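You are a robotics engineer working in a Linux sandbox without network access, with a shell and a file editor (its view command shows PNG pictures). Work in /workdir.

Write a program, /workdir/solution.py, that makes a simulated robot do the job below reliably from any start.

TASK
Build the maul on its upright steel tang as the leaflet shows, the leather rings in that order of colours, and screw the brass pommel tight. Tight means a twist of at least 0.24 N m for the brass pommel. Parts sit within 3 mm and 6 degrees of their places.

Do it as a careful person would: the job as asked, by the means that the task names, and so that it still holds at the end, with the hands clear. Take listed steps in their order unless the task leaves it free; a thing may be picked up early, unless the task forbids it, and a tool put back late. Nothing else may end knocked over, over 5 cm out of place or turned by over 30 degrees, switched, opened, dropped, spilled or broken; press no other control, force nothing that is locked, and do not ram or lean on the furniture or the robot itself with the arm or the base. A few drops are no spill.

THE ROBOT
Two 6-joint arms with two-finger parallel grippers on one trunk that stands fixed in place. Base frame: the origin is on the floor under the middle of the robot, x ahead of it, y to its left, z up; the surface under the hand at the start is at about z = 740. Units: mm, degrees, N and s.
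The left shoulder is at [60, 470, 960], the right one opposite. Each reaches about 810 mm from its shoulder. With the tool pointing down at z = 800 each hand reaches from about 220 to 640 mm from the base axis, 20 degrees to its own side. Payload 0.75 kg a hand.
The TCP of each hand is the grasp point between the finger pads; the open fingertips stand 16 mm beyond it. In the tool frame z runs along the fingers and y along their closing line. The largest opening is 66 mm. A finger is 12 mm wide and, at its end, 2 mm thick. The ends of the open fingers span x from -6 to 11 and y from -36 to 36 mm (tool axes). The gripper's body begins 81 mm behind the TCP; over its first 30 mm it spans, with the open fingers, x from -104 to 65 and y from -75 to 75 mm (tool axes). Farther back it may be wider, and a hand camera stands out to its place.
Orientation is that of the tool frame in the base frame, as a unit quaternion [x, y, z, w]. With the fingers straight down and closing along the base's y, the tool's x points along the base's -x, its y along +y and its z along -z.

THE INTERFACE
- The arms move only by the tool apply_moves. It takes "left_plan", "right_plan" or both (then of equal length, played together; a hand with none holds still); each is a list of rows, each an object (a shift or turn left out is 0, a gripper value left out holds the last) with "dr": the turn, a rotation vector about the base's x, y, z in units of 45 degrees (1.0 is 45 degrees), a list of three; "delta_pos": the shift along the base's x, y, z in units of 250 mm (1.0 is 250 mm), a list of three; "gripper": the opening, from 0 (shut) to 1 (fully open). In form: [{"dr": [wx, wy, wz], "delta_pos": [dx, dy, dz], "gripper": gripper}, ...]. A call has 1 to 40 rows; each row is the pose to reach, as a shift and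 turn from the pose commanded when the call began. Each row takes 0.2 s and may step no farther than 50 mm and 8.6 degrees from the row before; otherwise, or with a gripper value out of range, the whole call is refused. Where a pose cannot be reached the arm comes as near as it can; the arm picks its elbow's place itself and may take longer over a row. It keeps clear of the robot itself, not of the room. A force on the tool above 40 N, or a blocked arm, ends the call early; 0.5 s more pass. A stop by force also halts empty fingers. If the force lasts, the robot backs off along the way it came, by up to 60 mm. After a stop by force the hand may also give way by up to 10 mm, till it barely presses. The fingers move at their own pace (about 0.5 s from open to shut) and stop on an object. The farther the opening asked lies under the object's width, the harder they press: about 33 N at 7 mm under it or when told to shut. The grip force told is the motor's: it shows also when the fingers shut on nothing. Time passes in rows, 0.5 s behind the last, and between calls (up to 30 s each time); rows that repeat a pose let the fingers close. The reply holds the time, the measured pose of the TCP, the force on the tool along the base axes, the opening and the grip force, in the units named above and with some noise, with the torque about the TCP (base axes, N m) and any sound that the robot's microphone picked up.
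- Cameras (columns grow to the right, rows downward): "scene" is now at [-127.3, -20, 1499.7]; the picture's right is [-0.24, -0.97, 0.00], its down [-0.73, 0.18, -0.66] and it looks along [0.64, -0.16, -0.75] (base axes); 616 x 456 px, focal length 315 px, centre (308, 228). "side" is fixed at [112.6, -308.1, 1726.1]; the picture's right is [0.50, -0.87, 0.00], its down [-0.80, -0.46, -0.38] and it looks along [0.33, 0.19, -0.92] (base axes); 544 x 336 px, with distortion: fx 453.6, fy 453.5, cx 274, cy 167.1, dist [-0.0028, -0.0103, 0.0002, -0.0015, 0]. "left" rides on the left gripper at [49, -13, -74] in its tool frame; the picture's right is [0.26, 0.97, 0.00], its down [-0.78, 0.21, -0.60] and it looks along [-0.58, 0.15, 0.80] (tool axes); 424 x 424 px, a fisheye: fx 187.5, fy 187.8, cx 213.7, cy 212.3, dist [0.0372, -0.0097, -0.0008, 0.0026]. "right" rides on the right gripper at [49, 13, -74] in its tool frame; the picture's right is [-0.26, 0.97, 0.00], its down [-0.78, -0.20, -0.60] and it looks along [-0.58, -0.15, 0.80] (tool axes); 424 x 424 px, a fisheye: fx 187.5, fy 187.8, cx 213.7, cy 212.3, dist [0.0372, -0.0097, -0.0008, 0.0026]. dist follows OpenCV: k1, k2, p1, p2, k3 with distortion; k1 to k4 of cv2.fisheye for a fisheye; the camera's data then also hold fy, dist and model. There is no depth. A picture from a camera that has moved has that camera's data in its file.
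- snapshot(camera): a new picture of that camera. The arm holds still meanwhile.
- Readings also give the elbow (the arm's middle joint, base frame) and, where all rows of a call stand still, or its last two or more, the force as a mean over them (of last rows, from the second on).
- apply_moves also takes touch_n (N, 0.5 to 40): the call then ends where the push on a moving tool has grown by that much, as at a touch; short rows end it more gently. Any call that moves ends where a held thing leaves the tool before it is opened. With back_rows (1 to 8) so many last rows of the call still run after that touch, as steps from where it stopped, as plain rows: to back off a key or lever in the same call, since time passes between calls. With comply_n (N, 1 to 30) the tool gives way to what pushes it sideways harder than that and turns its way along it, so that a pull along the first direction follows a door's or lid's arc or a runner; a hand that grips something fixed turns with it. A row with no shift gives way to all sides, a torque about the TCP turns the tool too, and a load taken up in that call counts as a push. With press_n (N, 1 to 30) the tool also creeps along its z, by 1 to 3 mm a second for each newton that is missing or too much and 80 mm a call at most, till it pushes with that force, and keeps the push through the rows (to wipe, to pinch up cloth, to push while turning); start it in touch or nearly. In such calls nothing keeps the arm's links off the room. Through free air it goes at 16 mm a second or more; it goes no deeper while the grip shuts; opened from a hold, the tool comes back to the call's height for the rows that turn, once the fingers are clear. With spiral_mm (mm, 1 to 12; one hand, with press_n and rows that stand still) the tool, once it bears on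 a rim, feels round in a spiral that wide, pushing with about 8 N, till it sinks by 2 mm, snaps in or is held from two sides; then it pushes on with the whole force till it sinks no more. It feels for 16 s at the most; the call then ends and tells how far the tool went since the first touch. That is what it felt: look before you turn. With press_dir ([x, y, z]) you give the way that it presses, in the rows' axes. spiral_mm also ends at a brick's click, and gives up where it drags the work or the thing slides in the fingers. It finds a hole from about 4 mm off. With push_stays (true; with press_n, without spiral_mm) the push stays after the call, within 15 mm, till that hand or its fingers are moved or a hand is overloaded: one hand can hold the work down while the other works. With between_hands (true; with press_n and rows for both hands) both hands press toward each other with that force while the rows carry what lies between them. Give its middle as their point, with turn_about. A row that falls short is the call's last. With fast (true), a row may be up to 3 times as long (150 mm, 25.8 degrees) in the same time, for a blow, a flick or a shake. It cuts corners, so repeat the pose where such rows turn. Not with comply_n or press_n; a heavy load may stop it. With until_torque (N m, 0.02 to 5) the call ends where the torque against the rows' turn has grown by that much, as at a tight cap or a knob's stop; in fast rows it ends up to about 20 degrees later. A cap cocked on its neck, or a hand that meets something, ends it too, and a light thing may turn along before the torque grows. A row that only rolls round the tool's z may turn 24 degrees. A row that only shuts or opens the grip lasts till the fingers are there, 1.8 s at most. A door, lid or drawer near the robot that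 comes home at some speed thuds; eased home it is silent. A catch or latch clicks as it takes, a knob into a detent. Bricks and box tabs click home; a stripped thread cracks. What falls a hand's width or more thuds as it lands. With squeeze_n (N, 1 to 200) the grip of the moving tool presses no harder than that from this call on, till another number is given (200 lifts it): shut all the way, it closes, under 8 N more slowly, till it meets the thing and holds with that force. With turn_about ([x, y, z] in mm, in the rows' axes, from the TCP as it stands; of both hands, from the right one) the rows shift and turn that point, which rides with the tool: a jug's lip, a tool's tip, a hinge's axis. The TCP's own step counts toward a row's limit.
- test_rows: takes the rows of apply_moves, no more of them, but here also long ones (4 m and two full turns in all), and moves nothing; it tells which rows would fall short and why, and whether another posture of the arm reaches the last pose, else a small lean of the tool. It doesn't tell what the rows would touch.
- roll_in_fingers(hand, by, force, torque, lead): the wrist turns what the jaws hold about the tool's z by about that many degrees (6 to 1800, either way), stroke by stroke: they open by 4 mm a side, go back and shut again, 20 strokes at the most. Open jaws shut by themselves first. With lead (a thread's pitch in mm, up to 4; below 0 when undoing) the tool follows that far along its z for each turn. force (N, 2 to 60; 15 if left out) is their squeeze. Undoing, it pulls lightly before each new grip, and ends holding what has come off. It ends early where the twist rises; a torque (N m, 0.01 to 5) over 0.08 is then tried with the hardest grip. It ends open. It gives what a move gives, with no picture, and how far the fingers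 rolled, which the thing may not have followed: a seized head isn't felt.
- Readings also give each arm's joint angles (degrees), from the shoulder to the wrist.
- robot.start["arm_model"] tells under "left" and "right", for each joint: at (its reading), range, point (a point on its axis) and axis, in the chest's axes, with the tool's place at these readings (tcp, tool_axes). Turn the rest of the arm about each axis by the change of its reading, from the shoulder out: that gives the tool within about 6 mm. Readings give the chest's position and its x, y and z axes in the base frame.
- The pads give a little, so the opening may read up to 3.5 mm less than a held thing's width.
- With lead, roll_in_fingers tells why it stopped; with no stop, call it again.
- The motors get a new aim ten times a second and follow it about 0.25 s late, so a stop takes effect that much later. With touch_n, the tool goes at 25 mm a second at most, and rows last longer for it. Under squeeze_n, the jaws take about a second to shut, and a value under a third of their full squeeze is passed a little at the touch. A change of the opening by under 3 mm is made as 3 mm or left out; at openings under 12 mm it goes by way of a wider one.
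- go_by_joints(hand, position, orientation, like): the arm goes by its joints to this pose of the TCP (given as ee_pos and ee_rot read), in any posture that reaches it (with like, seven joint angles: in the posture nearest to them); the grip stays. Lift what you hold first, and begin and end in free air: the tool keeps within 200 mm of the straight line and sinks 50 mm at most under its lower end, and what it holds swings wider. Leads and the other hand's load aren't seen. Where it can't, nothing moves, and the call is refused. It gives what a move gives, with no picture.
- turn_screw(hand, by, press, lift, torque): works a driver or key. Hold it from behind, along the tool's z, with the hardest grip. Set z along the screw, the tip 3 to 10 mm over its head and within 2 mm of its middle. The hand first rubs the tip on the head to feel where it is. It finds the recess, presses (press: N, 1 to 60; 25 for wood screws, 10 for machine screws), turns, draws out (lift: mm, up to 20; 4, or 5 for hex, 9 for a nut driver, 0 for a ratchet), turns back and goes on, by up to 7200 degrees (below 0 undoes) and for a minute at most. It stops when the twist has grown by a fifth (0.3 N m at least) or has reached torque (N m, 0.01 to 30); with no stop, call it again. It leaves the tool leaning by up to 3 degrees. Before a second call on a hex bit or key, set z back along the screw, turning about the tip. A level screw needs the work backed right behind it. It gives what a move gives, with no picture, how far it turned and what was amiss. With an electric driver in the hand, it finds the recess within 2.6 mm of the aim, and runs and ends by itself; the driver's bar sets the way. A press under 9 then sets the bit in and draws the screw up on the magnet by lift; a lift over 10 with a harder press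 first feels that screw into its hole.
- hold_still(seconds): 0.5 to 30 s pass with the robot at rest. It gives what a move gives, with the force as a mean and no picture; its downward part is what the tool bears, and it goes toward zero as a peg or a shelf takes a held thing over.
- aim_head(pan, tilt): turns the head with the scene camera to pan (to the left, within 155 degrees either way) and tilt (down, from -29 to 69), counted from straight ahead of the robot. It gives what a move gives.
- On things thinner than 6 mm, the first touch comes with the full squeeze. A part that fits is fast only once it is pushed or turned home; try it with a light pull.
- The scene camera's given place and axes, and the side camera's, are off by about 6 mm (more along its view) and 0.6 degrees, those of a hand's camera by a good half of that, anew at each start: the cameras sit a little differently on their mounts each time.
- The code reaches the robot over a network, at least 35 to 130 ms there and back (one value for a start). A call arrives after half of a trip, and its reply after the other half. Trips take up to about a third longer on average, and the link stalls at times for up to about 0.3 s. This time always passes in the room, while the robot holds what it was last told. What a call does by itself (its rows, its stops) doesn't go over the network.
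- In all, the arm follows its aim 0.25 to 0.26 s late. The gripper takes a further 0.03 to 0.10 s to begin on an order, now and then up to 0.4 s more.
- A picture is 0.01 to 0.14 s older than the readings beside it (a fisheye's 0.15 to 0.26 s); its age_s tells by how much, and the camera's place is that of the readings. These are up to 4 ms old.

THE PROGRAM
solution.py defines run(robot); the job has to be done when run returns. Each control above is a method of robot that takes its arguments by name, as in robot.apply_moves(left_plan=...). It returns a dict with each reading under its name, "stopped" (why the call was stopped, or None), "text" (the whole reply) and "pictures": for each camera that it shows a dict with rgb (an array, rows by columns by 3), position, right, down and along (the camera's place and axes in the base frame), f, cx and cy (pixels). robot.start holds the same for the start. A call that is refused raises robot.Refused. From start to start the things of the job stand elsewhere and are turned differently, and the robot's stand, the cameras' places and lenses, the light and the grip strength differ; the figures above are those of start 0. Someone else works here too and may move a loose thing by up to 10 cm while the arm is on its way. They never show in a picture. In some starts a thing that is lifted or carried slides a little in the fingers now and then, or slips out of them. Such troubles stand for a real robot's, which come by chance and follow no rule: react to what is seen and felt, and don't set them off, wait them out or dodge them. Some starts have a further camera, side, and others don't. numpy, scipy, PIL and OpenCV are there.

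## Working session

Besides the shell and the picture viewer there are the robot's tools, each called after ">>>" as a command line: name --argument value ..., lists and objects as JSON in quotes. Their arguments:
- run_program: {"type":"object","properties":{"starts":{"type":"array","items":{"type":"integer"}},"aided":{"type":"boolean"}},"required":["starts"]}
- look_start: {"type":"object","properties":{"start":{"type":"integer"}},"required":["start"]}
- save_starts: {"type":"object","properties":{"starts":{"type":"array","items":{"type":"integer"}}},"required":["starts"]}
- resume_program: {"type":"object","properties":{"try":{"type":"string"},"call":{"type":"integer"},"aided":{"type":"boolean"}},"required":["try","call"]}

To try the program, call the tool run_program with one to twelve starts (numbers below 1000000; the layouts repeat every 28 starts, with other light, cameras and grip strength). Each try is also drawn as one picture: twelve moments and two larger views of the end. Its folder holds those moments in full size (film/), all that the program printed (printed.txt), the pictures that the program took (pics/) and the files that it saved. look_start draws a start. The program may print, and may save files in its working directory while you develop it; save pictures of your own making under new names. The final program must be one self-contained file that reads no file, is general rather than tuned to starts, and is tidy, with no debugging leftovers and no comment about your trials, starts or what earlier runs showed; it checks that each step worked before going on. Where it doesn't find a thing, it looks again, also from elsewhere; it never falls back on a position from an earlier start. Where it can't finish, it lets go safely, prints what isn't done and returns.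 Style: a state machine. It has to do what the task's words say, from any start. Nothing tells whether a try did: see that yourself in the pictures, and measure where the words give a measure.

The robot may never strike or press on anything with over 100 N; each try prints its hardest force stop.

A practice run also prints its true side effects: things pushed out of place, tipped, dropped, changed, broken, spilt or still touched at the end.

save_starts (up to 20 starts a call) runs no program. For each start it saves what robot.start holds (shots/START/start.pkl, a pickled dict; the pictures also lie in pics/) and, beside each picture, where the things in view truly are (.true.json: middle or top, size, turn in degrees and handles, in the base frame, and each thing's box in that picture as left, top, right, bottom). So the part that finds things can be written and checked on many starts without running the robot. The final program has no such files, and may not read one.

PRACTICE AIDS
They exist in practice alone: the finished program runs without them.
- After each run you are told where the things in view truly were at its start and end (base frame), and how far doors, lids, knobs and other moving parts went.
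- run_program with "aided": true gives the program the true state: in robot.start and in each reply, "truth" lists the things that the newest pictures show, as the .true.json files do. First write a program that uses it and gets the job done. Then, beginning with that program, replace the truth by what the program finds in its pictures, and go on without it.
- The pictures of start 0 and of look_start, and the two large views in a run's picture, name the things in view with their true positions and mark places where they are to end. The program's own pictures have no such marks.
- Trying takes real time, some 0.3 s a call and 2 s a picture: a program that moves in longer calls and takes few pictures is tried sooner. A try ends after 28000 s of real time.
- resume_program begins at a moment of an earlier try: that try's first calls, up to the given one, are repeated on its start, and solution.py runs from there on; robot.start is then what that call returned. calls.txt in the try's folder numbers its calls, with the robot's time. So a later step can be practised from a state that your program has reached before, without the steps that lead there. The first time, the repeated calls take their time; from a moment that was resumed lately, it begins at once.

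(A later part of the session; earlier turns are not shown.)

>>> run_program --starts '[0,19,2,5,18,13,1,14,20,21,22,26]' --aided true

```text
start 0: the program ran to its end; ended at 402 s after 174 calls; force stops 0; side effects: none; picture: runs/013_start0/film.png
truly, at the start (base frame, mm): maul head middle [513.0, 39.0, 787.0], turned -141.0 degrees; brass collar middle [554.0, -360.0, 757.0], turned 39.0 degrees; leather grip ring middle [441.0, 92.0, 758.0], turned -90.0 degrees; leather grip ring middle [385.0, -476.0, 758.0], turned -62.0 degrees; leather grip ring middle [351.0, -135.0, 758.0], turned 56.0 degrees; leather grip ring middle [337.0, -417.0, 758.0], turned -85.0 degrees; leather grip ring middle [492.0, -76.0, 758.0], turned -158.0 degrees; leather grip ring middle [283.0, -169.0, 758.0], turned -8.0 degrees; leather grip ring middle [352.0, 8.0, 758.0], turned 79.0 degrees; leather grip ring middle [294.0, -347.0, 758.0], turned 32.0 degrees; brass pommel middle [504.0, -282.0, 763.0], turned -66.0 degrees; maul tang middle [466.0, -178.0, 853.0], turned -90.0 degrees; spare grip ring middle [441.0, -308.0, 758.0], turned -90.0 degrees; maul board middle [431.0, -178.0, 750.0], turned -90.0 degrees; spare grip ring middle [441.0, -48.0, 758.0], turned -90.0 degrees; maul leaflet middle [741.0, -258.0, 873.0], turned -91.0 degrees
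truly, at the end (base frame, mm): maul head middle [513.0, 39.0, 787.0], turned -141.0 degrees; brass collar middle [554.0, -360.0, 757.0], turned 39.0 degrees; leather grip ring middle [441.0, 92.0, 758.0], turned -90.0 degrees; leather grip ring middle [385.0, -476.0, 758.0], turned -62.0 degrees; leather grip ring middle [351.0, -135.0, 758.0], turned 56.0 degrees; leather grip ring middle [337.0, -417.0, 758.0], turned -85.0 degrees; leather grip ring middle [492.0, -76.0, 758.0], turned -158.0 degrees; leather grip ring middle [283.0, -169.0, 758.0], turned -8.0 degrees; leather grip ring middle [352.0, 8.0, 758.0], turned 79.0 degrees; leather grip ring middle [294.0, -347.0, 758.0], turned 32.0 degrees; brass pommel middle [466.0, -178.0, 951.0], turned -109.0 degrees; spare grip ring middle [441.0, -308.0, 758.0], turned -90.0 degrees
layout 0
The leaflet's rings: black, brown, brown, white, red, white, brown, black
Done: the maul is built and its pommel is tight.
calls 174 time 402 cpu 6

start 19: the program ran to its end; ended at 789 s after 155 calls; force stops 0; side effects: maul tang tipped; picture: runs/013_start19/film.png
truly, at the start (base frame, mm): maul head middle [572.0, -138.0, 787.0], turned -85.0 degrees; brass collar middle [543.0, -528.0, 757.0], turned -156.0 degrees; leather grip ring middle [441.0, 92.0, 758.0], turned -90.0 degrees; leather grip ring middle [382.0, -448.0, 758.0], turned -110.0 degrees; leather grip ring middle [289.0, -51.0, 758.0], turned -163.0 degrees; leather grip ring middle [463.0, -544.0, 758.0], turned -18.0 degrees; leather grip ring middle [440.0, 152.0, 758.0], turned -96.0 degrees; leather grip ring middle [334.0, -195.0, 758.0], turned -141.0 degrees; leather grip ring middle [319.0, -323.0,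 758.0], turned -40.0 degrees; leather grip ring middle [393.0, -365.0, 758.0], turned -156.0 degrees; brass pommel middle [566.0, -414.0, 763.0], turned 92.0 degrees; spare grip ring middle [441.0, -48.0, 758.0], turned -90.0 degrees; maul tang middle [466.0, -178.0, 853.0], turned -90.0 degrees; maul board middle [431.0, -178.0, 750.0], turned -90.0 degrees; spare grip ring middle [441.0, -308.0, 758.0], turned -90.0 degrees
truly, at the end (base frame, mm): maul head middle [572.0, -138.0, 787.0], turned -85.0 degrees; brass collar middle [543.0, -528.0, 757.0], turned -157.0 degrees; leather grip ring middle [441.0, 92.0, 758.0], turned -90.0 degrees; leather grip ring middle [382.0, -448.0, 758.0], turned -110.0 degrees; leather grip ring middle [289.0, -51.0, 758.0], turned -163.0 degrees; leather grip ring middle [463.0, -544.0, 758.0], turned -18.0 degrees; leather grip ring middle [440.0, 152.0, 758.0], turned -96.0 degrees; leather grip ring middle [334.0, -195.0, 758.0], turned -141.0 degrees; leather grip ring middle [319.0, -323.0, 758.0], turned -40.0 degrees; leather grip ring middle [393.0, -365.0, 758.0], turned -156.0 degrees; brass pommel middle [645.0, -243.0, 758.0], turned -81.0 degrees; spare grip ring middle [440.0, -311.0, 758.0], turned -92.0 degrees; maul tang middle [546.0, -261.0, 766.0], turned 103.0 degrees
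layout 19
The leaflet's rings: black, brown, brown, white, red, white, brown, black
check_pommel: the pommel has stuck above its seat
Done: the maul is built and its pommel is tight.
calls 155 time 789 cpu 7

start 2: the program ran to its end; ended at 847 s after 409 calls; force stops 0; side effects: none; picture: runs/013_start2/film.png
truly, at the start (base frame, mm): maul head middle [678.0, 181.0, 787.0], turned -68.0 degrees; brass collar middle [663.0, -135.0, 757.0], turned 95.0 degrees; leather grip ring middle [541.0, 192.0, 758.0], turned -90.0 degrees; leather grip ring middle [413.0, -363.0, 758.0], turned 157.0 degrees; leather grip ring middle [450.0, 208.0, 758.0], turned -34.0 degrees; leather grip ring middle [526.0, -302.0, 758.0], turned 75.0 degrees; leather grip ring middle [414.0, -42.0, 758.0], turned -25.0 degrees; leather grip ring middle [395.0, 83.0, 758.0], turned 72.0 degrees; leather grip ring middle [384.0, -255.0, 758.0], turned 61.0 degrees; leather grip ring middle [539.0, -156.0, 758.0], turned 107.0 degrees; brass pommel middle [665.0, -245.0, 763.0], turned -1.0 degrees; spare grip ring middle [541.0, 52.0, 758.0], turned -90.0 degrees; maul tang middle [566.0, -78.0, 853.0], turned -90.0 degrees; maul board middle [531.0, -78.0, 750.0], turned -90.0 degrees
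truly, at the end (base frame, mm): maul head middle [678.0, 181.0, 787.0], turned -68.0 degrees; brass collar middle [663.0, -135.0, 757.0], turned 95.0 degrees; leather grip ring middle [541.0, 192.0, 758.0], turned -90.0 degrees; leather grip ring middle [413.0, -363.0, 758.0], turned 156.0 degrees; leather grip ring middle [450.0, 208.0, 758.0], turned -34.0 degrees; leather grip ring middle [526.0, -302.0, 758.0], turned 74.0 degrees; leather grip ring middle [414.0, -42.0, 758.0], turned -25.0 degrees; leather grip ring middle [395.0, 83.0, 758.0], turned 72.0 degrees; leather grip ring middle [384.0, -255.0, 758.0], turned 61.0 degrees; leather grip ring middle [539.0, -156.0, 758.0], turned 106.0 degrees; brass pommel middle [566.0, -28.0, 949.0], turned 6.0 degrees
layout 2
The leaflet's rings: black, brown, brown, white, red, white, brown, black
screw: the fingers do not close on the pommel
screw: the fingers do not close on the pommel
screw: the fingers do not close on the pommel
screw: the fingers do not close on the pommel
screw: the fingers do not close on the pommel
screw: the fingers do not close on the pommel
screw: the fingers do not close on the pommel
screw: the fingers do not close on the pommel
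screw: the fingers do not close on the pommel
screw: the fingers do not close on the pommel
screw: the fingers do not close on the pommel
screw: the fingers do not close on the pommel
screw: the fingers do not close on the pommel
screw: the fingers do not close on the pommel
screw: the fingers do not close on the pommel
screw: the fingers do not close on the pommel
Not done: tightening the pommel.
calls 409 time 847 cpu 19

start 5: the program ran to its end; ended at 563 s after 247 calls; force stops 0; side effects: none; picture: runs/013_start5/film.png
truly, at the start (base frame, mm): maul head middle [690.0, 170.0, 787.0], turned -70.0 degrees; brass collar middle [698.0, -328.0, 757.0], turned 131.0 degrees; leather grip ring middle [591.0, 242.0, 758.0], turned -90.0 degrees; leather grip ring middle [521.0, -353.0, 758.0], turned 121.0 degrees; leather grip ring middle [460.0, -93.0, 758.0], turned 31.0 degrees; leather grip ring middle [620.0, -388.0, 758.0], turned 77.0 degrees; leather grip ring middle [500.0, 274.0, 758.0], turned -90.0 degrees; leather grip ring middle [473.0, 210.0, 758.0], turned 162.0 degrees; leather grip ring middle [439.0, -280.0, 758.0], turned 77.0 degrees; leather grip ring middle [460.0, -155.0, 758.0], turned -2.0 degrees; brass pommel middle [659.0, -138.0, 763.0], turned -162.0 degrees; spare grip ring middle [591.0, -158.0, 758.0], turned -90.0 degrees; maul tang middle [616.0, -28.0, 853.0], turned -90.0 degrees; spare grip ring middle [591.0, 102.0, 758.0], turned -90.0 degrees; maul board middle [581.0, -28.0, 750.0], turned -90.0 degrees
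truly, at the end (base frame, mm): maul head middle [690.0, 170.0, 787.0], turned -70.0 degrees; brass collar middle [698.0, -328.0, 757.0], turned 131.0 degrees; leather grip ring middle [591.0, 242.0, 758.0], turned -90.0 degrees; leather grip ring middle [521.0, -353.0, 758.0], turned 121.0 degrees; leather grip ring middle [460.0, -93.0, 758.0], turned 31.0 degrees; leather grip ring middle [620.0, -388.0, 758.0], turned 77.0 degrees; leather grip ring middle [500.0, 274.0, 758.0], turned -90.0 degrees; leather grip ring middle [473.0, 210.0, 758.0], turned 161.0 degrees; leather grip ring middle [439.0, -280.0, 758.0], turned 77.0 degrees; leather grip ring middle [460.0, -155.0, 758.0], turned -2.0 degrees; brass pommel middle [616.0, -28.0, 951.0], turned -171.0 degrees
layout 5
The leaflet's rings: black, brown, brown, white, red, white, brown, black
Done: the maul is built and its pommel is tight.
calls 247 time 563 cpu 6

start 18: the program ran to its end; ended at 191 s after 136 calls; force stops 0; side effects: none; picture: runs/013_start18/film.png
truly, at the start (base frame, mm): maul head middle [678.0, 191.0, 787.0], turned -69.0 degrees; brass collar middle [663.0, -246.0, 757.0], turned 169.0 degrees; leather grip ring middle [591.0, 342.0, 758.0], turned -90.0 degrees; leather grip ring middle [541.0, -209.0, 758.0], turned -177.0 degrees; leather grip ring middle [538.0, 176.0, 758.0], turned 8.0 degrees; leather grip ring middle [561.0, -293.0, 758.0], turned 178.0 degrees; leather grip ring middle [502.0, 323.0, 758.0], turned 121.0 degrees; leather grip ring middle [614.0, 266.0, 758.0], turned -5.0 degrees; leather grip ring middle [427.0, -59.0, 758.0], turned -64.0 degrees; leather grip ring middle [462.0, 191.0, 758.0], turned -97.0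 degrees; brass pommel middle [729.0, -265.0, 763.0], turned -150.0 degrees; maul tang middle [616.0, 72.0, 853.0], turned -90.0 degrees; spare grip ring middle [591.0, 202.0, 758.0], turned -90.0 degrees
truly, at the end (base frame, mm): maul head middle [678.0, 191.0, 787.0], turned -69.0 degrees; brass collar middle [663.0, -246.0, 757.0], turned 169.0 degrees; leather grip ring middle [591.0, 342.0, 758.0], turned -90.0 degrees; leather grip ring middle [541.0, -209.0, 758.0], turned -177.0 degrees; leather grip ring middle [538.0, 176.0, 758.0], turned 8.0 degrees; leather grip ring middle [561.0, -293.0, 758.0], turned 178.0 degrees; leather grip ring middle [502.0, 323.0, 758.0], turned 121.0 degrees; leather grip ring middle [614.0, 266.0, 758.0], turned -5.0 degrees; leather grip ring middle [427.0, -59.0, 758.0], turned -64.0 degrees; leather grip ring middle [462.0, 191.0, 758.0], turned -97.0 degrees; brass pommel middle [748.0, 47.0, 758.0], turned 104.0 degrees
layout 18
The leaflet's rings: black, brown, brown, white, red, white, brown, black
thread: row 1 steps farther than a row can; nothing moved
recover: row 1 steps farther than a row can; nothing moved
recover: row 1 steps farther than a row can; nothing moved
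recover: row 1 steps farther than a row can; nothing moved
recover: row 1 steps farther than a row can; nothing moved
recover: row 1 steps farther than a row can; nothing moved
recover: row 1 steps farther than a row can; nothing moved
recover: row 1 steps farther than a row can; nothing moved
recover: row 1 steps farther than a row can; nothing moved
recover: row 1 steps farther than a row can; nothing moved
recover: row 1 steps farther than a row can; nothing moved
recover: row 1 steps farther than a row can; nothing moved
recover: row 1 steps farther than a row can; nothing moved
recover: row 1 steps farther than a row can; nothing moved
recover: row 1 steps farther than a row can; nothing moved
recover: row 1 steps farther than a row can; nothing moved
Not done: putting on pommel.
calls 120 time 191 cpu 11

start 13: the program ran to its end; ended at 797 s after 384 calls; force stops 0; side effects: maul tang tipped; picture: runs/013_start13/film.png
truly, at the start (base frame, mm): maul head middle [575.0, 14.0, 787.0], turned -98.0 degrees; brass collar middle [548.0, -470.0, 757.0], turned 76.0 degrees; leather grip ring middle [491.0, 142.0, 758.0], turned -90.0 degrees; leather grip ring middle [435.0, -384.0, 758.0], turned -125.0 degrees; leather grip ring middle [385.0, 118.0, 758.0], turned -124.0 degrees; leather grip ring middle [360.0, -365.0, 758.0], turned -8.0 degrees; leather grip ring middle [385.0, -175.0, 758.0], turned 80.0 degrees; leather grip ring middle [343.0, 27.0, 758.0], turned -115.0 degrees; leather grip ring middle [400.0, -27.0, 758.0], turned 0.0 degrees; leather grip ring middle [416.0, -461.0, 758.0], turned -44.0 degrees; brass pommel middle [600.0, -181.0, 763.0], turned -81.0 degrees; maul tang middle [516.0, -128.0, 853.0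], turned -90.0 degrees; maul board middle [481.0, -128.0, 750.0], turned -90.0 degrees; spare grip ring middle [491.0, -258.0, 758.0], turned -90.0 degrees; spare grip ring middle [491.0, 2.0, 758.0], turned -90.0 degrees
truly, at the end (base frame, mm): maul head middle [575.0, 14.0, 787.0], turned -98.0 degrees; brass collar middle [548.0, -470.0, 757.0], turned 76.0 degrees; leather grip ring middle [491.0, 142.0, 758.0], turned -90.0 degrees; leather grip ring middle [435.0, -384.0, 758.0], turned -125.0 degrees; leather grip ring middle [385.0, 118.0, 758.0], turned -124.0 degrees; leather grip ring middle [360.0, -365.0, 758.0], turned -8.0 degrees; leather grip ring middle [385.0, -175.0, 758.0], turned 80.0 degrees; leather grip ring middle [343.0, 27.0, 758.0], turned -115.0 degrees; leather grip ring middle [400.0, -27.0, 758.0], turned 0.0 degrees; leather grip ring middle [416.0, -461.0, 758.0], turned -44.0 degrees; brass pommel middle [343.0, -229.0, 769.0], turned -58.0 degrees
layout 13
The leaflet's rings: black, brown, brown, white, red, white, brown, black
screw: the fingers do not close on the pommel
screw: the fingers do not close on the pommel
screw: the fingers do not close on the pommel
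screw: the fingers do not close on the pommel
screw: the fingers do not close on the pommel
screw: the fingers do not close on the pommel
screw: the fingers do not close on the pommel
screw: the fingers do not close on the pommel
screw: the fingers do not close on the pommel
screw: the fingers do not close on the pommel
screw: the fingers do not close on the pommel
screw: the fingers do not close on the pommel
screw: the fingers do not close on the pommel
screw: the fingers do not close on the pommel
screw: the fingers do not close on the pommel
screw: the fingers do not close on the pommel
Not done: tightening the pommel.
calls 384 time 797 cpu 23

start 1: the program ran to its end; ended at 501 s after 323 calls; force stops 0; side effects: none; picture: runs/013_start1/film.png
truly, at the start (base frame, mm): maul head middle [612.0, -78.0, 787.0], turned -153.0 degrees; brass collar middle [556.0, -417.0, 757.0], turned 149.0 degrees; leather grip ring middle [491.0, 42.0, 758.0], turned -90.0 degrees; leather grip ring middle [432.0, -544.0, 758.0], turned 32.0 degrees; leather grip ring middle [372.0, -134.0, 758.0], turned 157.0 degrees; leather grip ring middle [343.0, -475.0, 758.0], turned 102.0 degrees; leather grip ring middle [344.0, -245.0, 758.0], turned -73.0 degrees; leather grip ring middle [367.0, -30.0, 758.0], turned 165.0 degrees; leather grip ring middle [400.0, -195.0, 758.0], turned 158.0 degrees; leather grip ring middle [357.0, -300.0, 758.0], turned -51.0 degrees; brass pommel middle [603.0, -302.0, 763.0], turned 174.0 degrees; spare grip ring middle [491.0, -98.0, 758.0], turned -90.0 degrees; maul tang middle [516.0, -228.0, 853.0], turned -90.0 degrees; spare grip ring middle [491.0, -358.0, 758.0], turned -90.0 degrees; maul board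 middle [481.0, -228.0, 750.0], turned -90.0 degrees
truly, at the end (base frame, mm): maul head middle [515.0, -228.0, 799.0], turned -168.0 degrees; brass collar middle [516.0, -228.0, 839.0], turned -165.0 degrees; leather grip ring middle [516.0, -228.0, 850.0], turned -142.0 degrees; leather grip ring middle [516.0, -228.0, 922.0], turned -175.0 degrees; leather grip ring middle [516.0, -228.0, 862.0], turned -153.0 degrees; leather grip ring middle [516.0, -228.0, 910.0], turned -150.0 degrees; leather grip ring middle [516.0, -228.0, 898.0], turned 18.0 degrees; leather grip ring middle [516.0, -228.0, 886.0], turned 78.0 degrees; leather grip ring middle [516.0, -228.0, 874.0], turned -131.0 degrees; leather grip ring middle [516.0, -228.0, 934.0], turned 59.0 degrees; brass pommel middle [603.0, -302.0, 763.0], turned 173.0 degrees; maul tang middle [516.0, -228.0, 853.0], turned -90.0 degrees; maul board middle [481.0, -228.0, 750.0], turned -90.0 degrees; spare grip ring middle [491.0, -358.0, 758.0], turned -90.0 degrees; spare grip ring middle [491.0, -98.0, 758.0], turned -90.0 degrees; maul leaflet middle [774.0, -359.0, 873.0], turned -95.0 degrees
layout 1
The leaflet's rings: black, brown, brown, white, red, white, brown, black
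thread: the right arm was stopped: stopped in row 18 (right hand): the held thing left the tool; the commanded pose is now the measured one
time cap
calls 323 time 501 cpu 27

start 14: the program ran to its end; ended at 501 s after 294 calls; force stops 0; side effects: maul ring0 is still touched; picture: runs/013_start14/film.png
truly, at the start (base frame, mm): maul head middle [548.0, 2.0, 787.0], turned -55.0 degrees; brass collar middle [509.0, -372.0, 757.0], turned 12.0 degrees; leather grip ring middle [441.0, 142.0, 758.0], turned -90.0 degrees; leather grip ring middle [380.0, -336.0, 758.0], turned -134.0 degrees; leather grip ring middle [271.0, -242.0, 755.0], turned 43.0 degrees; leather grip ring middle [348.0, -199.0, 758.0], turned 33.0 degrees; leather grip ring middle [262.0, -171.0, 752.0], turned -25.0 degrees; leather grip ring middle [483.0, -204.0, 758.0], turned 110.0 degrees; leather grip ring middle [354.0, -395.0, 758.0], turned -49.0 degrees; leather grip ring middle [271.0, -69.0, 756.0], turned -123.0 degrees; brass pommel middle [554.0, -192.0, 763.0], turned -143.0 degrees; spare grip ring middle [441.0, 2.0, 758.0], turned -90.0 degrees; maul tang middle [466.0, -128.0, 853.0], turned -90.0 degrees; spare grip ring middle [441.0, -258.0, 758.0], turned -90.0 degrees; maul board middle [431.0, -128.0, 750.0], turned -90.0 degrees; maul leaflet middle [703.0, -122.0, 873.0], turned -91.0 degrees
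truly, at the end (base frame, mm): maul head middle [465.0, -128.0, 799.0], turned -58.0 degrees; brass collar middle [465.0, -127.0, 839.0], turned 115.0 degrees; leather grip ring middle [464.0, -126.0, 935.0], turned -31.0 degrees; leather grip ring middle [465.0, -127.0, 862.0], turned 102.0 degrees; leather grip ring middle [465.0, -127.0, 922.0], turned -136.0 degrees; leather grip ring middle [465.0, -127.0, 910.0], turned 132.0 degrees; leather grip ring middle [465.0, -127.0, 898.0], turned 135.0 degrees; leather grip ring middle [464.0, -127.0, 886.0], turned 18.0 degrees; leather grip ring middle [465.0, -127.0, 874.0], turned -154.0 degrees; leather grip ring middle [465.0, -127.0, 850.0], turned 63.0 degrees; brass pommel middle [554.0, -192.0, 763.0], turned -143.0 degrees; maul tang middle [465.0, -127.0, 853.0], turned -90.0 degrees; maul board middle [431.0, -128.0, 750.0], turned -90.0 degrees; spare grip ring middle [441.0, 2.0, 758.0], turned -90.0 degrees; spare grip ring middle [441.0, -258.0, 758.0], turned -90.0 degrees; maul leaflet middle [703.0, -122.0, 873.0], turned -91.0 degrees
layout 14
The leaflet's rings: black, brown, brown, white, red, white, brown, black
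time cap
calls 294 time 501 cpu 24

start 20: the program ran to its end; ended at 500 s after 299 calls; force stops 0; side effects: maul ring2 is still touched; picture: runs/013_start20/film.png
truly, at the start (base frame, mm): maul head middle [633.0, 133.0, 787.0], turned 24.0 degrees; brass collar middle [666.0, -222.0, 757.0], turned -47.0 degrees; leather grip ring middle [541.0, 192.0, 758.0], turned -90.0 degrees; leather grip ring middle [407.0, -41.0, 758.0], turned -33.0 degrees; leather grip ring middle [542.0, 136.0, 758.0], turned -39.0 degrees; leather grip ring middle [369.0, -218.0, 754.0], turned -100.0 degrees; leather grip ring middle [567.0, 266.0, 758.0], turned -16.0 degrees; leather grip ring middle [370.0, 59.0, 755.0], turned -74.0 degrees; leather grip ring middle [389.0, -108.0, 758.0], turned 108.0 degrees; leather grip ring middle [452.0, -352.0, 758.0], turned 129.0 degrees; brass pommel middle [695.0, -351.0, 759.0], turned 93.0 degrees; maul tang middle [566.0, -78.0, 853.0], turned -90.0 degrees; maul board middle [531.0, -78.0, 750.0], turned -90.0 degrees; spare grip ring middle [541.0, -208.0, 758.0], turned -90.0 degrees; spare grip ring middle [541.0, 52.0, 758.0], turned -90.0 degrees
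truly, at the end (base frame, mm): maul head middle [566.0, -79.0, 799.0], turned 23.0 degrees; brass collar middle [566.0, -78.0, 839.0], turned -25.0 degrees; leather grip ring middle [541.0, 192.0, 758.0], turned -90.0 degrees; leather grip ring middle [566.0, -79.0, 862.0], turned -14.0 degrees; leather grip ring middle [564.0, -78.0, 968.0], turned -170.0 degrees; leather grip ring middle [567.0, -78.0, 886.0], turned 107.0 degrees; leather grip ring middle [566.0, -78.0, 898.0], turned 32.0 degrees; leather grip ring middle [566.0, -78.0, 910.0], turned 180.0 degrees; leather grip ring middle [567.0, -78.0, 874.0], turned 15.0 degrees; leather grip ring middle [566.0, -78.0, 850.0], turned 41.0 degrees; brass pommel middle [695.0, -351.0, 759.0], turned 93.0 degrees; maul tang middle [566.0, -78.0, 853.0], turned -90.0 degrees; maul board middle [531.0, -78.0, 750.0], turned -90.0 degrees; spare grip ring middle [541.0, -208.0, 758.0], turned -90.0 degrees; spare grip ring middle [541.0, 52.0, 758.0], turned -90.0 degrees; maul leaflet middle [856.0, -27.0, 873.0], turned -91.0 degrees
layout 20
The leaflet's rings: black, brown, brown, white, red, white, brown, black
pick: the brown ring is not where it was
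time cap
calls 299 time 500 cpu 24

start 21: the program ran to its end; ended at 500 s after 330 calls; force stops 0; side effects: maul ring3 is still touched; maul ring3 does not stay where it was left; picture: runs/013_start21/film.png
truly, at the start (base frame, mm): maul head middle [609.0, 120.0, 787.0], turned -145.0 degrees; brass collar middle [696.0, -386.0, 753.0], turned -136.0 degrees; leather grip ring middle [541.0, 192.0, 758.0], turned -90.0 degrees; leather grip ring middle [420.0, -16.0, 758.0], turned 131.0 degrees; leather grip ring middle [422.0, 191.0, 758.0], turned 140.0 degrees; leather grip ring middle [448.0, -204.0, 758.0], turned 25.0 degrees; leather grip ring middle [466.0, 106.0, 758.0], turned -69.0 degrees; leather grip ring middle [378.0, -115.0, 758.0], turned -36.0 degrees; leather grip ring middle [476.0, -342.0, 758.0], turned 167.0 degrees; leather grip ring middle [554.0, -401.0, 758.0], turned -131.0 degrees; brass pommel middle [663.0, -226.0, 763.0], turned 172.0 degrees; spare grip ring middle [541.0, -208.0, 758.0], turned -90.0 degrees; maul tang middle [566.0, -78.0, 853.0], turned -90.0 degrees; maul board middle [531.0, -78.0, 750.0], turned -90.0 degrees; spare grip ring middle [541.0, 52.0, 758.0], turned -90.0 degrees
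truly, at the end (base frame, mm): maul head middle [566.0, -78.0, 799.0], turned 165.0 degrees; brass collar middle [566.0, -79.0, 839.0], turned 2.0 degrees; leather grip ring middle [541.0, 192.0, 758.0], turned -90.0 degrees; leather grip ring middle [566.0, -79.0, 862.0], turned 136.0 degrees; leather grip ring middle [422.0, 191.0, 758.0], turned 140.0 degrees; leather grip ring middle [565.0, -77.0, 964.0], turned 115.0 degrees; leather grip ring middle [565.0, -78.0, 898.0], turned -101.0 degrees; leather grip ring middle [566.0, -78.0, 886.0], turned 49.0 degrees; leather grip ring middle [565.0, -78.0, 874.0], turned -48.0 degrees; leather grip ring middle [566.0, -79.0, 850.0], turned -32.0 degrees; brass pommel middle [663.0, -226.0, 763.0], turned 172.0 degrees; maul tang middle [566.0, -78.0, 853.0], turned -90.0 degrees; maul board middle [531.0, -78.0, 750.0], turned -90.0 degrees; spare grip ring middle [541.0, -208.0, 758.0], turned -90.0 degrees; spare grip ring middle [541.0, 52.0, 758.0], turned -90.0 degrees; maul leaflet middle [833.0, 32.0, 873.0], turned -83.0 degrees
layout 21
The leaflet's rings: black, brown, brown, white, red, white, brown, black
The collar is not on the tang.
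pick: the brown ring is not where it was
time cap
calls 330 time 500 cpu 30

start 22: the program ran to its end; ended at 278 s after 174 calls; force stops 0; side effects: maul ring2 is still touched; maul ring2 does not stay where it was left; picture: runs/013_start22/film.png
truly, at the start (base frame, mm): maul head middle [567.0, -3.0, 787.0], turned -71.0 degrees; brass collar middle [597.0, -475.0, 757.0], turned -98.0 degrees; leather grip ring middle [491.0, 142.0, 758.0], turned -90.0 degrees; leather grip ring middle [310.0, -274.0, 755.0], turned 93.0 degrees; leather grip ring middle [490.0, 218.0, 758.0], turned -176.0 degrees; leather grip ring middle [438.0, -207.0, 758.0], turned 43.0 degrees; leather grip ring middle [446.0, 56.0, 758.0], turned -145.0 degrees; leather grip ring middle [320.0, -28.0, 754.0], turned 150.0 degrees; leather grip ring middle [377.0, -144.0, 758.0], turned -134.0 degrees; leather grip ring middle [536.0, -385.0, 758.0], turned -21.0 degrees; brass pommel middle [599.0, -261.0, 763.0], turned -161.0 degrees; spare grip ring middle [491.0, 2.0, 758.0], turned -90.0 degrees; maul tang middle [516.0, -128.0, 853.0], turned -90.0 degrees; maul board middle [481.0, -128.0, 750.0], turned -90.0 degrees; spare grip ring middle [491.0, -258.0, 758.0], turned -90.0 degrees
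truly, at the end (base frame, mm): maul head middle [516.0, -129.0, 799.0], turned -75.0 degrees; brass collar middle [517.0, -129.0, 839.0], turned -106.0 degrees; leather grip ring middle [491.0, 142.0, 758.0], turned -90.0 degrees; leather grip ring middle [310.0, -274.0, 755.0], turned 93.0 degrees; leather grip ring middle [516.0, -126.0, 959.0], turned -121.0 degrees; leather grip ring middle [438.0, -207.0, 758.0], turned 44.0 degrees; leather grip ring middle [446.0, 56.0, 758.0], turned -145.0 degrees; leather grip ring middle [320.0, -28.0, 754.0], turned 150.0 degrees; leather grip ring middle [517.0, -128.0, 862.0], turned 130.0 degrees; leather grip ring middle [516.0, -128.0, 850.0], turned -59.0 degrees; brass pommel middle [599.0, -261.0, 763.0], turned -161.0 degrees; maul tang middle [517.0, -128.0, 853.0], turned -90.0 degrees; maul board middle [481.0, -128.0, 750.0], turned -90.0 degrees; spare grip ring middle [491.0, 2.0, 758.0], turned -90.0 degrees; spare grip ring middle [491.0, -258.0, 758.0], turned -90.0 degrees; maul leaflet middle [759.0, -114.0, 873.0], turned -88.0 degrees
layout 22
The leaflet's rings: black, brown, brown, white, red, white, brown, black
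thread: row 1 steps farther than a row can; nothing moved
recover: row 1 steps farther than a row can; nothing moved
recover: row 1 steps farther than a row can; nothing moved
recover: row 1 steps farther than a row can; nothing moved
recover: row 1 steps farther than a row can; nothing moved
recover: row 1 steps farther than a row can; nothing moved
recover: row 1 steps farther than a row can; nothing moved
recover: row 1 steps farther than a row can; nothing moved
recover: row 1 steps farther than a row can; nothing moved
recover: row 1 steps farther than a row can; nothing moved
recover: row 1 steps farther than a row can; nothing moved
recover: row 1 steps farther than a row can; nothing moved
recover: row 1 steps farther than a row can; nothing moved
recover: row 1 steps farther than a row can; nothing moved
recover: row 1 steps farther than a row can; nothing moved
recover: row 1 steps farther than a row can; nothing moved
finish: the left arm cannot go there in a line
Not done: putting on brown ring, white ring, red ring, white ring, brown ring, black ring, pommel.
calls 158 time 276 cpu 13

start 26: the program ran to its end; ended at 390 s after 236 calls; force stops 0; side effects: none; picture: runs/013_start26/film.png
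truly, at the start (base frame, mm): maul head middle [614.0, 124.0, 787.0], turned -103.0 degrees; brass collar middle [623.0, -461.0, 757.0], turned 110.0 degrees; leather grip ring middle [491.0, 142.0, 758.0], turned -90.0 degrees; leather grip ring middle [346.0, -343.0, 758.0], turned -161.0 degrees; leather grip ring middle [391.0, -191.0, 758.0], turned -177.0 degrees; leather grip ring middle [320.0, -283.0, 755.0], turned -109.0 degrees; leather grip ring middle [449.0, 220.0, 758.0], turned 161.0 degrees; leather grip ring middle [372.0, 9.0, 758.0], turned -31.0 degrees; leather grip ring middle [320.0, -101.0, 754.0], turned -151.0 degrees; leather grip ring middle [527.0, -490.0, 758.0], turned 60.0 degrees; brass pommel middle [609.0, -215.0, 763.0], turned -99.0 degrees; maul tang middle [516.0, -128.0, 853.0], turned -90.0 degrees; maul board middle [481.0, -128.0, 750.0], turned -90.0 degrees; spare grip ring middle [491.0, 2.0, 758.0], turned -90.0 degrees; spare grip ring middle [491.0, -258.0, 758.0], turned -90.0 degrees
truly, at the end (base frame, mm): maul head middle [516.0, -129.0, 799.0], turned -84.0 degrees; brass collar middle [516.0, -129.0, 839.0], turned -123.0 degrees; leather grip ring middle [491.0, 142.0, 758.0], turned -90.0 degrees; leather grip ring middle [346.0, -343.0, 758.0], turned -161.0 degrees; leather grip ring middle [516.0, -129.0, 874.0], turned -67.0 degrees; leather grip ring middle [320.0, -283.0, 755.0], turned -109.0 degrees; leather grip ring middle [519.0, -125.0, 952.0], turned -177.0 degrees; leather grip ring middle [516.0, -128.0, 886.0], turned -19.0 degrees; leather grip ring middle [516.0, -129.0, 862.0], turned 44.0 degrees; leather grip ring middle [515.0, -128.0, 850.0], turned -164.0 degrees; brass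 pommel middle [609.0, -215.0, 763.0], turned -99.0 degrees
layout 26
The leaflet's rings: black, brown, brown, white, red, white, brown, black
thread: row 1 steps farther than a row can; nothing moved
recover: row 1 steps farther than a row can; nothing moved
recover: row 1 steps farther than a row can; nothing moved
recover: row 1 steps farther than a row can; nothing moved
recover: row 1 steps farther than a row can; nothing moved
recover: row 1 steps farther than a row can; nothing moved
recover: row 1 steps farther than a row can; nothing moved
recover: row 1 steps farther than a row can; nothing moved
recover: row 1 steps farther than a row can; nothing moved
recover: row 1 steps farther than a row can; nothing moved
recover: row 1 steps farther than a row can; nothing moved
recover: row 1 steps farther than a row can; nothing moved
recover: row 1 steps farther than a row can; nothing moved
recover: row 1 steps farther than a row can; nothing moved
recover: row 1 steps farther than a row can; nothing moved
recover: row 1 steps farther than a row can; nothing moved
Not done: putting on red ring, white ring, brown ring, black ring, pommel.
calls 220 time 390 cpu 17
```

```bash
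cd /workdir; sed -n '/^thread/,$p' runs/013_start0/trace.txt | cut -c1-230
```

```text
thread [call 46, 78 s]
   held pommel [  0.4  -0.7 977.7] 1 s0.86 err [-2.6 -0.7  0.7] tilt 0 change [ 0.4  0.3 -0.3]
   held pommel [ -0.5  -0.1 970.8] 1 s0.91 err [-1.5 -1.1 -0.2] tilt 1 change [ 0.6  0.3 -0.4]
     c [  2.1   0.4 953.2] off [2.  0.4 4.1] [ 2.1 -0.2  4.8]
     c [  4.1   2.1 953.3] off [3.8 2.  9.1] [-1.  -1.1  8.1]
     c [  5.4   2.8 953.4] off [ 5.1  2.6 14.2] [ 0.8  0.5 11.5]
   held pommel [  2.    0.8 977.9] 0 s0.89 err [-1.  -1.2 -0.1] tilt 1 change [ 0.2  0.1 -0.1]
   held pommel [  0.1   0.9 973.8] 1 s0.89 err [-0.9 -1.1 -0.2] tilt 1 change [ 0.2 -0.  -0.2]
     c [  0.2  -0.8 950.5] off [ 0.2 -0.8  1.4] [1.6 0.1 1.2]
     c [  1.3  -0.4 947.1] off [ 1.2 -0.4  3.1] [1.5 0.5 3.1]
lower [call 67, 103 s]
inspect [call 69, 107 s]
   stacked pommel [ -1.6  -0.5 958.7] 0 s0.85 err [-1.6 -0.5  0.7] tilt 0
choose [call 70, 107 s]
screw [call 70, 107 s]
     stroke True yaw -83 off [ 0.3  0.   0.8 -0.9  0.7  1.4] [7.8 6.1 1.5] [-0.12, 0.04, 0.11] w 33.80 [(array([  0.,   0., 957.]), 0, 15.0)]
     stroke True yaw -83 off [ 0.4 -0.1  0.8 -1.2  0.3  1.6] [ 0.  -0.8  0.9] [0.03, -0.1, 0.09] w 33.40 [(array([  0.,  -1., 957.]), 0, 140.0)]
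     stroke True yaw -84 off [ 0.1  0.2  0.3 -0.6 -0.3 -1.3] [8.1 5.3 1. ] [-0.12, 0.21, 0.08] w 33.40 [(array([  0.,  -1., 956.]), 0, -100.0)]
     stroke True yaw -84 off [ 0.1  0.   0.2  0.6  0.1 -1. ] [7.  5.4 0. ] [-0.22, 0.31, 0.14] w 33.40 [(array([  2.,  -1., 955.]), 1, 20.0)]
     stroke True yaw -84 off [-0.2  0.1  0.4  0.3  1.  -0.4] [7.8 5.3 1.6] [-0.15, 0.23, 0.13] w 33.40 [(array([  1.,  -1., 954.]), 0, 141.0)]
     stroke True yaw -84 off [ 0.1  0.   0.6 -0.6  0.1 -1.5] [ 5.7  4.2 -4.4] [0.1, -0.37, 0.1] w 33.40 [(array([  0.,   0., 953.]), 0, -99.0)]
     stroke True yaw -84 off [ 0.1  0.   0.2 -1.2  0.9 -0.2] [8.  5.  0.8] [-0.04, 0.26, 0.1] w 33.40 [(array([  0.,   0., 952.]), 0, 21.0)]
     stroke True yaw -84 off [ 0.  -0.1  0.6 -0.9  0.7 -1.5] [ 7.7  5.5 -0.9] [0.2, -0.1, 0.11] w 33.60 [(array([  0.,   0., 952.]), 0, 141.0)]
     stroke True yaw -83 off [ 0.1  0.   1.  -0.4  1.  -0.4] [7.4 5.5 0.1] [0.08, 0.06, 0.3] w 33.40 [(array([  1.,   1., 951.]), 0, -98.0)]
   >> call 128 apply_moves stopped in row 6 (right hand): the torque grew by the amount asked; the commanded pose is now the measured one ['stopped in row 6 (right hand): the torque grew by the amount asked; the commanded pose is 
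     stroke False yaw 141 off [  -0.3   -0.2 -134.    -2.7    5.8    0. ] [-1.5 -0.9  0.3] [0.01, -0.06, -0.09] w 33.80 [(array([  1.,   1., 951.]), 0, -111.0)]
   >> call 135 apply_moves stopped in row 5 (right hand): the torque grew by the amount asked; the commanded pose is now the measured one ['stopped in row 5 (right hand): the torque grew by the amount asked; the commanded pose is 
     stroke False yaw 143 off [   0.1   -0.7 -132.1   -2.9    5.1    0.2] [0.5 0.8 0.3] [-0.08, -0.01, -0.13] w 33.60 [(array([  0.,   0., 951.]), 0, -111.0)]
check_pommel [call 137, 339 s]
   stacked pommel [ -0.2  -0.4 953.8] 0 s0.89 err [-0.2 -0.4  2.8] tilt 0
   open -12 at -12.20 off [-1.7 -1.6 -1.7] [-7.  -6.  -1.4] [0.03, -0.13, 0.12] 48.50 [(array([  0.,   0., 951.]), 0, -111.0)]
   open -6 at -6.23 off [-0.4 -0.7 -1.5] [ 3.6  1.8 -0.9] [-0.04, 0.09, -0.09] 48.50 [(array([  0.,   0., 951.]), 0, -111.0)]
   open -3 at -3.51 off [ 0.1 -0.6 -1.4] [ 4.4  3.7 -0.7] [-0.07, 0.01, -0.07] 48.50 [(array([  0.,   0., 951.]), 0, -111.0)]
   undo -1 at -1.33 off [-0.1 -0.5 -1.2] [ 2.2  2.1 -0.6] [-0.09, 0.09, -0.05] 34.00 [(array([  1.,  -1., 951.]), 0, -108.0)]
   undo 1 at 0.44 off [ 0.2 -0.2 -1.1] [5.2 5.8 0.3] [-0.1, 0.09, -0.13] 34.00 [(array([  1.,  -1., 951.]), 0, -107.0)]
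   undo 3 at 2.04 off [ 0.6 -0.  -1.1] [6.4 6.7 1. ] [-0.07, 0.0, -0.45] 34.00 [(array([  1.,  -1., 951.]), 0, -105.0)]
   undo 5 at 3.96 off [-0.6 -1.  -1.1] [ 3.4  2.5 -0.6] [-0.1, -0.02, -0.47] 34.00 [(array([  0.,  -2., 951.]), 1, -103.0)]
   undo 8 at 6.75 off [-0.4 -1.  -1.2] [-2.3 -1.3  1.7] [0.05, -0.12, -0.49] 34.00 [(array([  0.,  -2., 951.]), 0, -101.0)]
   undo 12 at 11.11 off [-0.7 -1.  -1.2] [-6.5 -4.7 -0.2] [0.11, -0.2, -0.38] 34.00 [(array([  0.,  -2., 951.]), 0, -96.0)]
   undo 18 at 17.26 off [-0.4 -0.1 -1.3] [-4.2 -2.5 -0.3] [0.15, -0.17, -0.3] 34.00 [(array([  1.,   0., 951.]), 0, -91.0)]
   undo 26 at 25.31 off [-0.4  0.8 -1.1] [-1.6 -2.3  0.4] [0.17, -0.09, -0.19] 34.00 [(array([  1.,   0., 951.]), 0, -83.0)]
   do 22 at 21.93 off [-0.8 -0.2 -1.3] [-5.1 -4.2 -0.3] [0.13, -0.11, 0.15] 34.00 [(array([  0.,  -1., 951.]), 0, -86.0)]
   do 16 at 16.39 off [-0.9  0.7 -1.3] [1.2 1.3 1.9] [-0.08, 0.03, 0.17] 33.80 [(array([  0.,   0., 951.]), 0, -90.0)]
   do 10 at 10.23 off [-1.1  0.3 -1.1] [-5.8 -4.4  0.2] [0.08, -0.21, 0.21] 33.40 [(array([ -1.,  -1., 951.]), 0, -90.0)]
   do 6 at 6.53 off [-1.   0.5 -1.1] [-2.8 -1.7 -0.5] [0.01, -0.05, 0.28] 33.40 [(array([ -1.,  -1., 951.]), 0, -94.0)]
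   do 3 at 3.49 off [-1.2  0.3 -1.1] [-4.2 -3.  -0.1] [0.09, -0.17, 0.28] 33.40 [(array([ -1.,  -1., 951.]), 0, -97.0)]
   do 0 at 0.44 off [-1.1  0.4 -1.2] [-0.6 -0.7  1. ] [-0.1, 0.11, 0.34] 33.40 [(array([ -1.,   0., 951.]), 0, -100.0)]
   do -3 at -2.42 off [-1.3  0.5 -1.3] [-5.4 -4.3  0. ] [-0.03, -0.22, 0.42] 33.40 [(array([ -1.,   0., 951.]), 0, -102.0)]
   do -6 at -5.39 off [-1.5  0.4 -1.3] [-6.3 -4.7  0.4] [0.23, -0.09, 0.45] 33.40 [(array([ -1.,  -1., 951.]), 0, -105.0)]
   do -10 at -9.40 off [-1.6  0.5 -1.2] [ 3.3  2.4 -0.5] [-0.01, 0.11, 0.44] 33.40 [(array([ -1.,   0., 951.]), 0, -109.0)]
   do -15 at -13.62 off [-2.   0.5 -0.9] [-5.8 -3.6 -5.4] [0.2, -0.27, 0.74] 33.40 [(array([ -3.,  -1., 951.]), 1, -111.0)]
   do -22 at -20.92 off [-1.8  0.4 -0.6] [-5.  -3.9 -3.3] [0.22, -0.25, 0.54] 34.00 [(array([ -5.,  -1., 951.]), 1, -111.0)]
   do -30 at -29.88 off [ 0.  -1.3 -0.2] [-2.7 -1.1  0. ] [0.21, -0.1, 0.14] 33.20 [(array([ -7.,  -2., 951.]), 2, -110.0)]
   open -15 at -15.12 off [2.1 0.6 2.9] [6.7 4.1 0.5] [-0.01, 0.07, -0.09] 48.10 [(array([  0.,   0., 951.]), 0, -109.0)]
   open 10 at 9.72 off [ 0.6  0.9 -0.7] [8.7 6.3 0.6] [-0.01, 0.08, -0.1] 48.10 [(array([  0.,   0., 951.]), 0, -109.0)]
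   open 0 at 0.08 off [-1.3 -0.5 -0.3] [-5.4 -2.8 -2.5] [-0.01, -0.11, 0.06] 48.10 [(array([  0.,   0., 951.]), 0, -109.0)]
   open -6 at -6.11 off [-1.4 -0.8 -1.4] [-6.  -3.8 -1.4] [0.02, -0.04, 0.06] 48.10 [(array([  0.,   0., 951.]), 0, -109.0)]
finish [call 173, 397 s]
```

```bash
cd /workdir; for n in 2 13; do echo == $n; sed -n '/^thread/,$p' runs/013_start$n/trace.txt | head -32 | cut -c1-230; done
```

```text
== 2
thread [call 49, 78 s]
   held pommel [  0.6   0.6 980.8] 1 s0.98 err [-3.4 -1.4  1.8] tilt 1 change [-1.  -0.9  0.6]
   held pommel [  0.5   0.2 971.4] 2 s0.93 err [-2.5 -0.8  1.4] tilt 1 change [ 0.6  0.4 -0.4]
     c [  2.9   0.4 954.4] off [2.7 0.3 5.4] [7.  3.5 6.8]
     c [  4.    1.7 954.5] off [ 3.8  1.6 10.4] [1.7 0.8 7.2]
     c [  4.    3.  954.3] off [ 3.7  2.8 15.1] [ 2.6  0.2 10.2]
   held pommel [  0.4  -0.4 978.1] 3 s0.89 err [-2.6 -1.4  1.1] tilt 3 change [ 0.1 -0.1  0.1]
   held pommel [  0.   -1.4 974. ] 0 s0.94 err [-3.  -1.4  1. ] tilt 1 change [-0.6 -0.2  0.4]
     c [  1.3   1.9 954.9] off [1.2 1.9 5.8] [1.3 1.5 4.6]
     c [  3.9   3.1 954.8] off [ 3.8  2.9 10.7] [4.9 4.8 9.7]
     c [  3.9   2.8 954.7] off [ 3.6  2.6 15.6] [-2.6 -1.3  8.6]
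   held pommel [ -2.4  -1.4 978.5] 1 s0.92 err [-3.4 -2.4  1.5] tilt 2 change [-0.6 -0.3  0.3]
   held pommel [ -2.7  -0.4 974. ] 1 s0.92 err [-3.7 -2.4  1. ] tilt 2 change [ 0.1  0.1 -0.1]
     c [ -0.5  -0.7 948.9] off [ 1.5  0.8 -0.1] [-2.4 -2.3  0.2]
     c [ -0.2  -0.7 948.9] off [1.8 0.8 4.9] [ 6.4  4.8 -0.8]
lower [call 77, 110 s]
inspect [call 79, 114 s]
   stacked pommel [ -1.6  -0.7 960. ] 0 s0.84 err [-1.6 -1.7  2. ] tilt 0
choose [call 80, 114 s]
screw [call 80, 114 s]
     stroke True yaw -25 off [ 0.2 -0.3 -0.6  1.9 -1.6  2.1] [ -7.8 -10.6  -0.2] [-0.17, -0.1, 0.01] w 34.20 [(array([  4.,  -2., 958.]), 1, -121.0)]
     stroke True yaw -25 off [ 0.3  0.1  0.2 -0.4 -0.3  2.2] [ -6.4 -10.3   2.1] [0.14, -0.28, 0.02] w 33.60 [(array([  0.,   0., 957.]), 0, 112.0)]
     stroke True yaw -26 off [ 0.7 -0.5 -1.3  3.3 -2.8  2.2] [ -7.5 -10.7   1.1] [-0.22, 0.01, 0.08] w 33.60 [(array([  4.,  -2., 957.]), 1, -12.0)]
     stroke True yaw -25 off [ 0.4 -0.  -0.6 -0.2 -0.9  0.3] [ -8.1 -10.8  -0.3] [-0.24, 0.08, 0.07] w 33.80 [(array([  0.,  -1., 957.]), 0, -136.0)]
     stroke True yaw -25 off [ 0.6  0.  -0.7  1.8 -2.4 -0.7] [-5.4 -9.  -0.8] [-0.28, -0.09, 0.08] w 34.20 [(array([  3.,  -2., 956.]), 1, 97.0)]
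     stroke True yaw -26 off [ 0.6 -0.1 -0.8  1.2 -1.5  0.2] [ -8.  -11.2   0.2] [-0.24, -0.09, 0.05] w 34.40 [(array([  3.,  -2., 956.]), 1, -29.0)]
     stroke True yaw -25 off [ 0.6  0.1 -0.6  1.1 -0.4  0.6] [ -8.6 -11.2  -1.7] [-0.16, -0.05, 0.08] w 33.80 [(array([  1.,   0., 955.]), 0, -157.0)]
     stroke True yaw -25 off [ 0.7 -0.3 -0.5  2.  -2.1  0.1] [ -8.4 -10.8   0.7] [-0.17, -0.11, 0.07] w 33.60 [(array([  3.,  -2., 955.]), 1, 78.0)]
     stroke True yaw -25 off [ 0.5  0.  -0.6  1.  -1.8  0.1] [ -7.8 -11.7  -0.7] [-0.15, -0.09, 0.05] w 34.00 [(array([  2.,  -2., 955.]), 1, -47.0)]
     stroke True yaw -24 off [ 0.5  0.4  0.3 -1.4  0.5 -0.1] [ -6.7 -10.4   0.4] [0.22, -0.18, 0.09] w 34.40 [(array([ -1.,   1., 954.]), 0, -173.0)]
     stroke True yaw -25 off [ 0.6  0.3 -0.4  0.3  0.1  0.6] [ -6.8 -11.   -0.1] [0.07, -0.18, 0.08] w 34.20 [(array([  0.,   1., 953.]), 0, 60.0)]
     stroke True yaw -25 off [ 0.6  0.6  0.1 -0.3  0.2 -1.4] [ -6.8 -10.6   0.5] [0.07, -0.22, 0.04] w 33.60 [(array([  0.,   1., 953.]), 0, -67.0)]
== 13
thread [call 47, 80 s]
   held pommel [ -1.1  -2.6 980.4] 1 s0.94 err [-3.1 -1.6  1.4] tilt 1 change [-1.4 -0.9  0.6]
   held pommel [  0.    0.3 974. ] 1 s0.96 err [-3.  -1.7  1. ] tilt 0 change [ 0.3  0.1 -0.2]
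     c [  2.5   1.  954.4] off [2.3 0.9 5.3] [3.7 1.7 7.7]
     c [  2.9   1.3 954. ] off [2.7 1.2 9.9] [0.4 0.6 8.8]
     c [  3.7   1.7 953.9] off [ 3.4  1.5 14.7] [ 0.2  1.1 11. ]
   held pommel [ -2.2  -0.7 977.7] 9 s0.80 err [-3.2 -1.7  0.7] tilt 6 change [-0.4 -0.3  0.5]
   held pommel [ -1.3  -0.8 970.9] 1 s0.68 err [-3.3 -1.8  0.9] tilt 3 change [-0.1 -0.2  0.1]
     c [  1.6   0.7 954.4] off [1.6 0.6 5.4] [-0.8 -0.1  5. ]
     c [  3.9   1.3 954.6] off [ 3.7  1.2 10.4] [-0.8  0.   7.1]
     c [  4.2   1.4 953.8] off [ 3.9  1.3 14.6] [-0.7 -0.2  9.2]
   held pommel [ -1.2  -1.9 978. ] 11 s0.57 err [-2.2 -1.9 -1. ] tilt 3 change [ 1.5  0.6 -1.3]
   held pommel [ -1.3   0.2 974.4] 16 s0.47 err [-2.3 -1.8  1.4] tilt 14 change [-0.6 -0.1  1.5]
     c [ -1.9  -1.3 950.4] off [0.1 0.2 1.4] [1.2 1.  0.5]
     c [ -0.5  -0.9 948. ] off [1.4 0.6 3.9] [1.3 0.  4. ]
lower [call 72, 113 s]
inspect [call 74, 117 s]
   stacked pommel [ -1.1  -0.7 958.7] 0 s0.85 err [-1.1 -0.7  0.7] tilt 0
choose [call 75, 117 s]
screw [call 75, 117 s]
     stroke True yaw -46 off [ 0.3 -0.1  0.5  1.4  0.3  3. ] [-8.2 -9.   0.1] [0.07, -0.02, 0.16] w 33.60 [(array([  2.,   2., 958.]), 1, 91.0)]
     stroke True yaw -45 off [ 0.4  0.3  0.7 -0.6  0.5  1.5] [-9.4 -9.4 -0.3] [0.09, -0.06, 0.08] w 34.60 [(array([  1.,   1., 957.]), 0, -77.0)]
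     stroke True yaw -45 off [ 0.6  0.6  0.8 -0.7  1.2 -0.7] [-8.2 -9.7  0.8] [0.12, -0.18, 0.16] w 33.40 [(array([  1.,   2., 957.]), 1, 118.0)]
     stroke True yaw -45 off [ 0.5  0.5  0.7  0.   0.  -0.9] [ -8.9 -10.1  -0.5] [0.18, -0.03, 0.14] w 34.40 [(array([  1.,   1., 956.]), 0, -50.0)]
     stroke True yaw -46 off [ 0.7  0.5  0.5  0.1  1.3 -1.4] [-8.8 -9.6 -3.4] [0.19, -0.09, 0.17] w 33.60 [(array([  2.,   1., 956.]), 1, 146.0)]
     stroke True yaw -46 off [ 0.3  0.4  0.3 -0.1 -0.8  0. ] [ -9.1 -10.7  -0.4] [0.09, 0.06, 0.13] w 34.40 [(array([  0.,   1., 955.]), 0, -22.0)]
     stroke True yaw -46 off [ 0.7  0.3  0.3 -0.8  0.7  0. ] [ -8.8 -10.2   0.1] [0.1, 0.04, 0.13] w 34.00 [(array([  1.,   2., 954.]), 0, 172.0)]
     stroke True yaw -46 off [ 0.4  0.6  0.3 -1.   2.3 -0.1] [ -8.7 -10.6   0.2] [-0.08, -0.07, 0.13] w 33.80 [(array([  0.,   4., 954.]), 1, 3.0)]
     stroke True yaw -45 off [ 0.5  0.7  1.2 -0.7  0.8 -0.8] [-7.  -9.1 -1.4] [0.17, -0.03, 0.16] w 34.40 [(array([  0.,   2., 953.]), 1, -164.0)]
     stroke True yaw -46 off [ 0.4  0.5  0.3  0.6 -0.4 -0.6] [ -8.5 -10.6  -0.1] [-0.02, -0.1, 0.11] w 33.40 [(array([  1.,   1., 953.]), 0, 28.0)]
     stroke True yaw -46 off [ 0.2  0.5  0.2 -0.2  0.6 -0.1] [-8.3 -9.6 -1.3] [0.04, 0.15, 0.14] w 34.40 [(array([  0.,   2., 952.]), 1, -140.0)]
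     stroke True yaw -46 off [ 0.6  0.4  0.6 -0.8  1.4  0.1] [-7.8 -9.8 -0.5] [0.12, -0.11, 0.13] w 33.60 [(array([  1.,   2., 951.]), 1, 57.0)]
```

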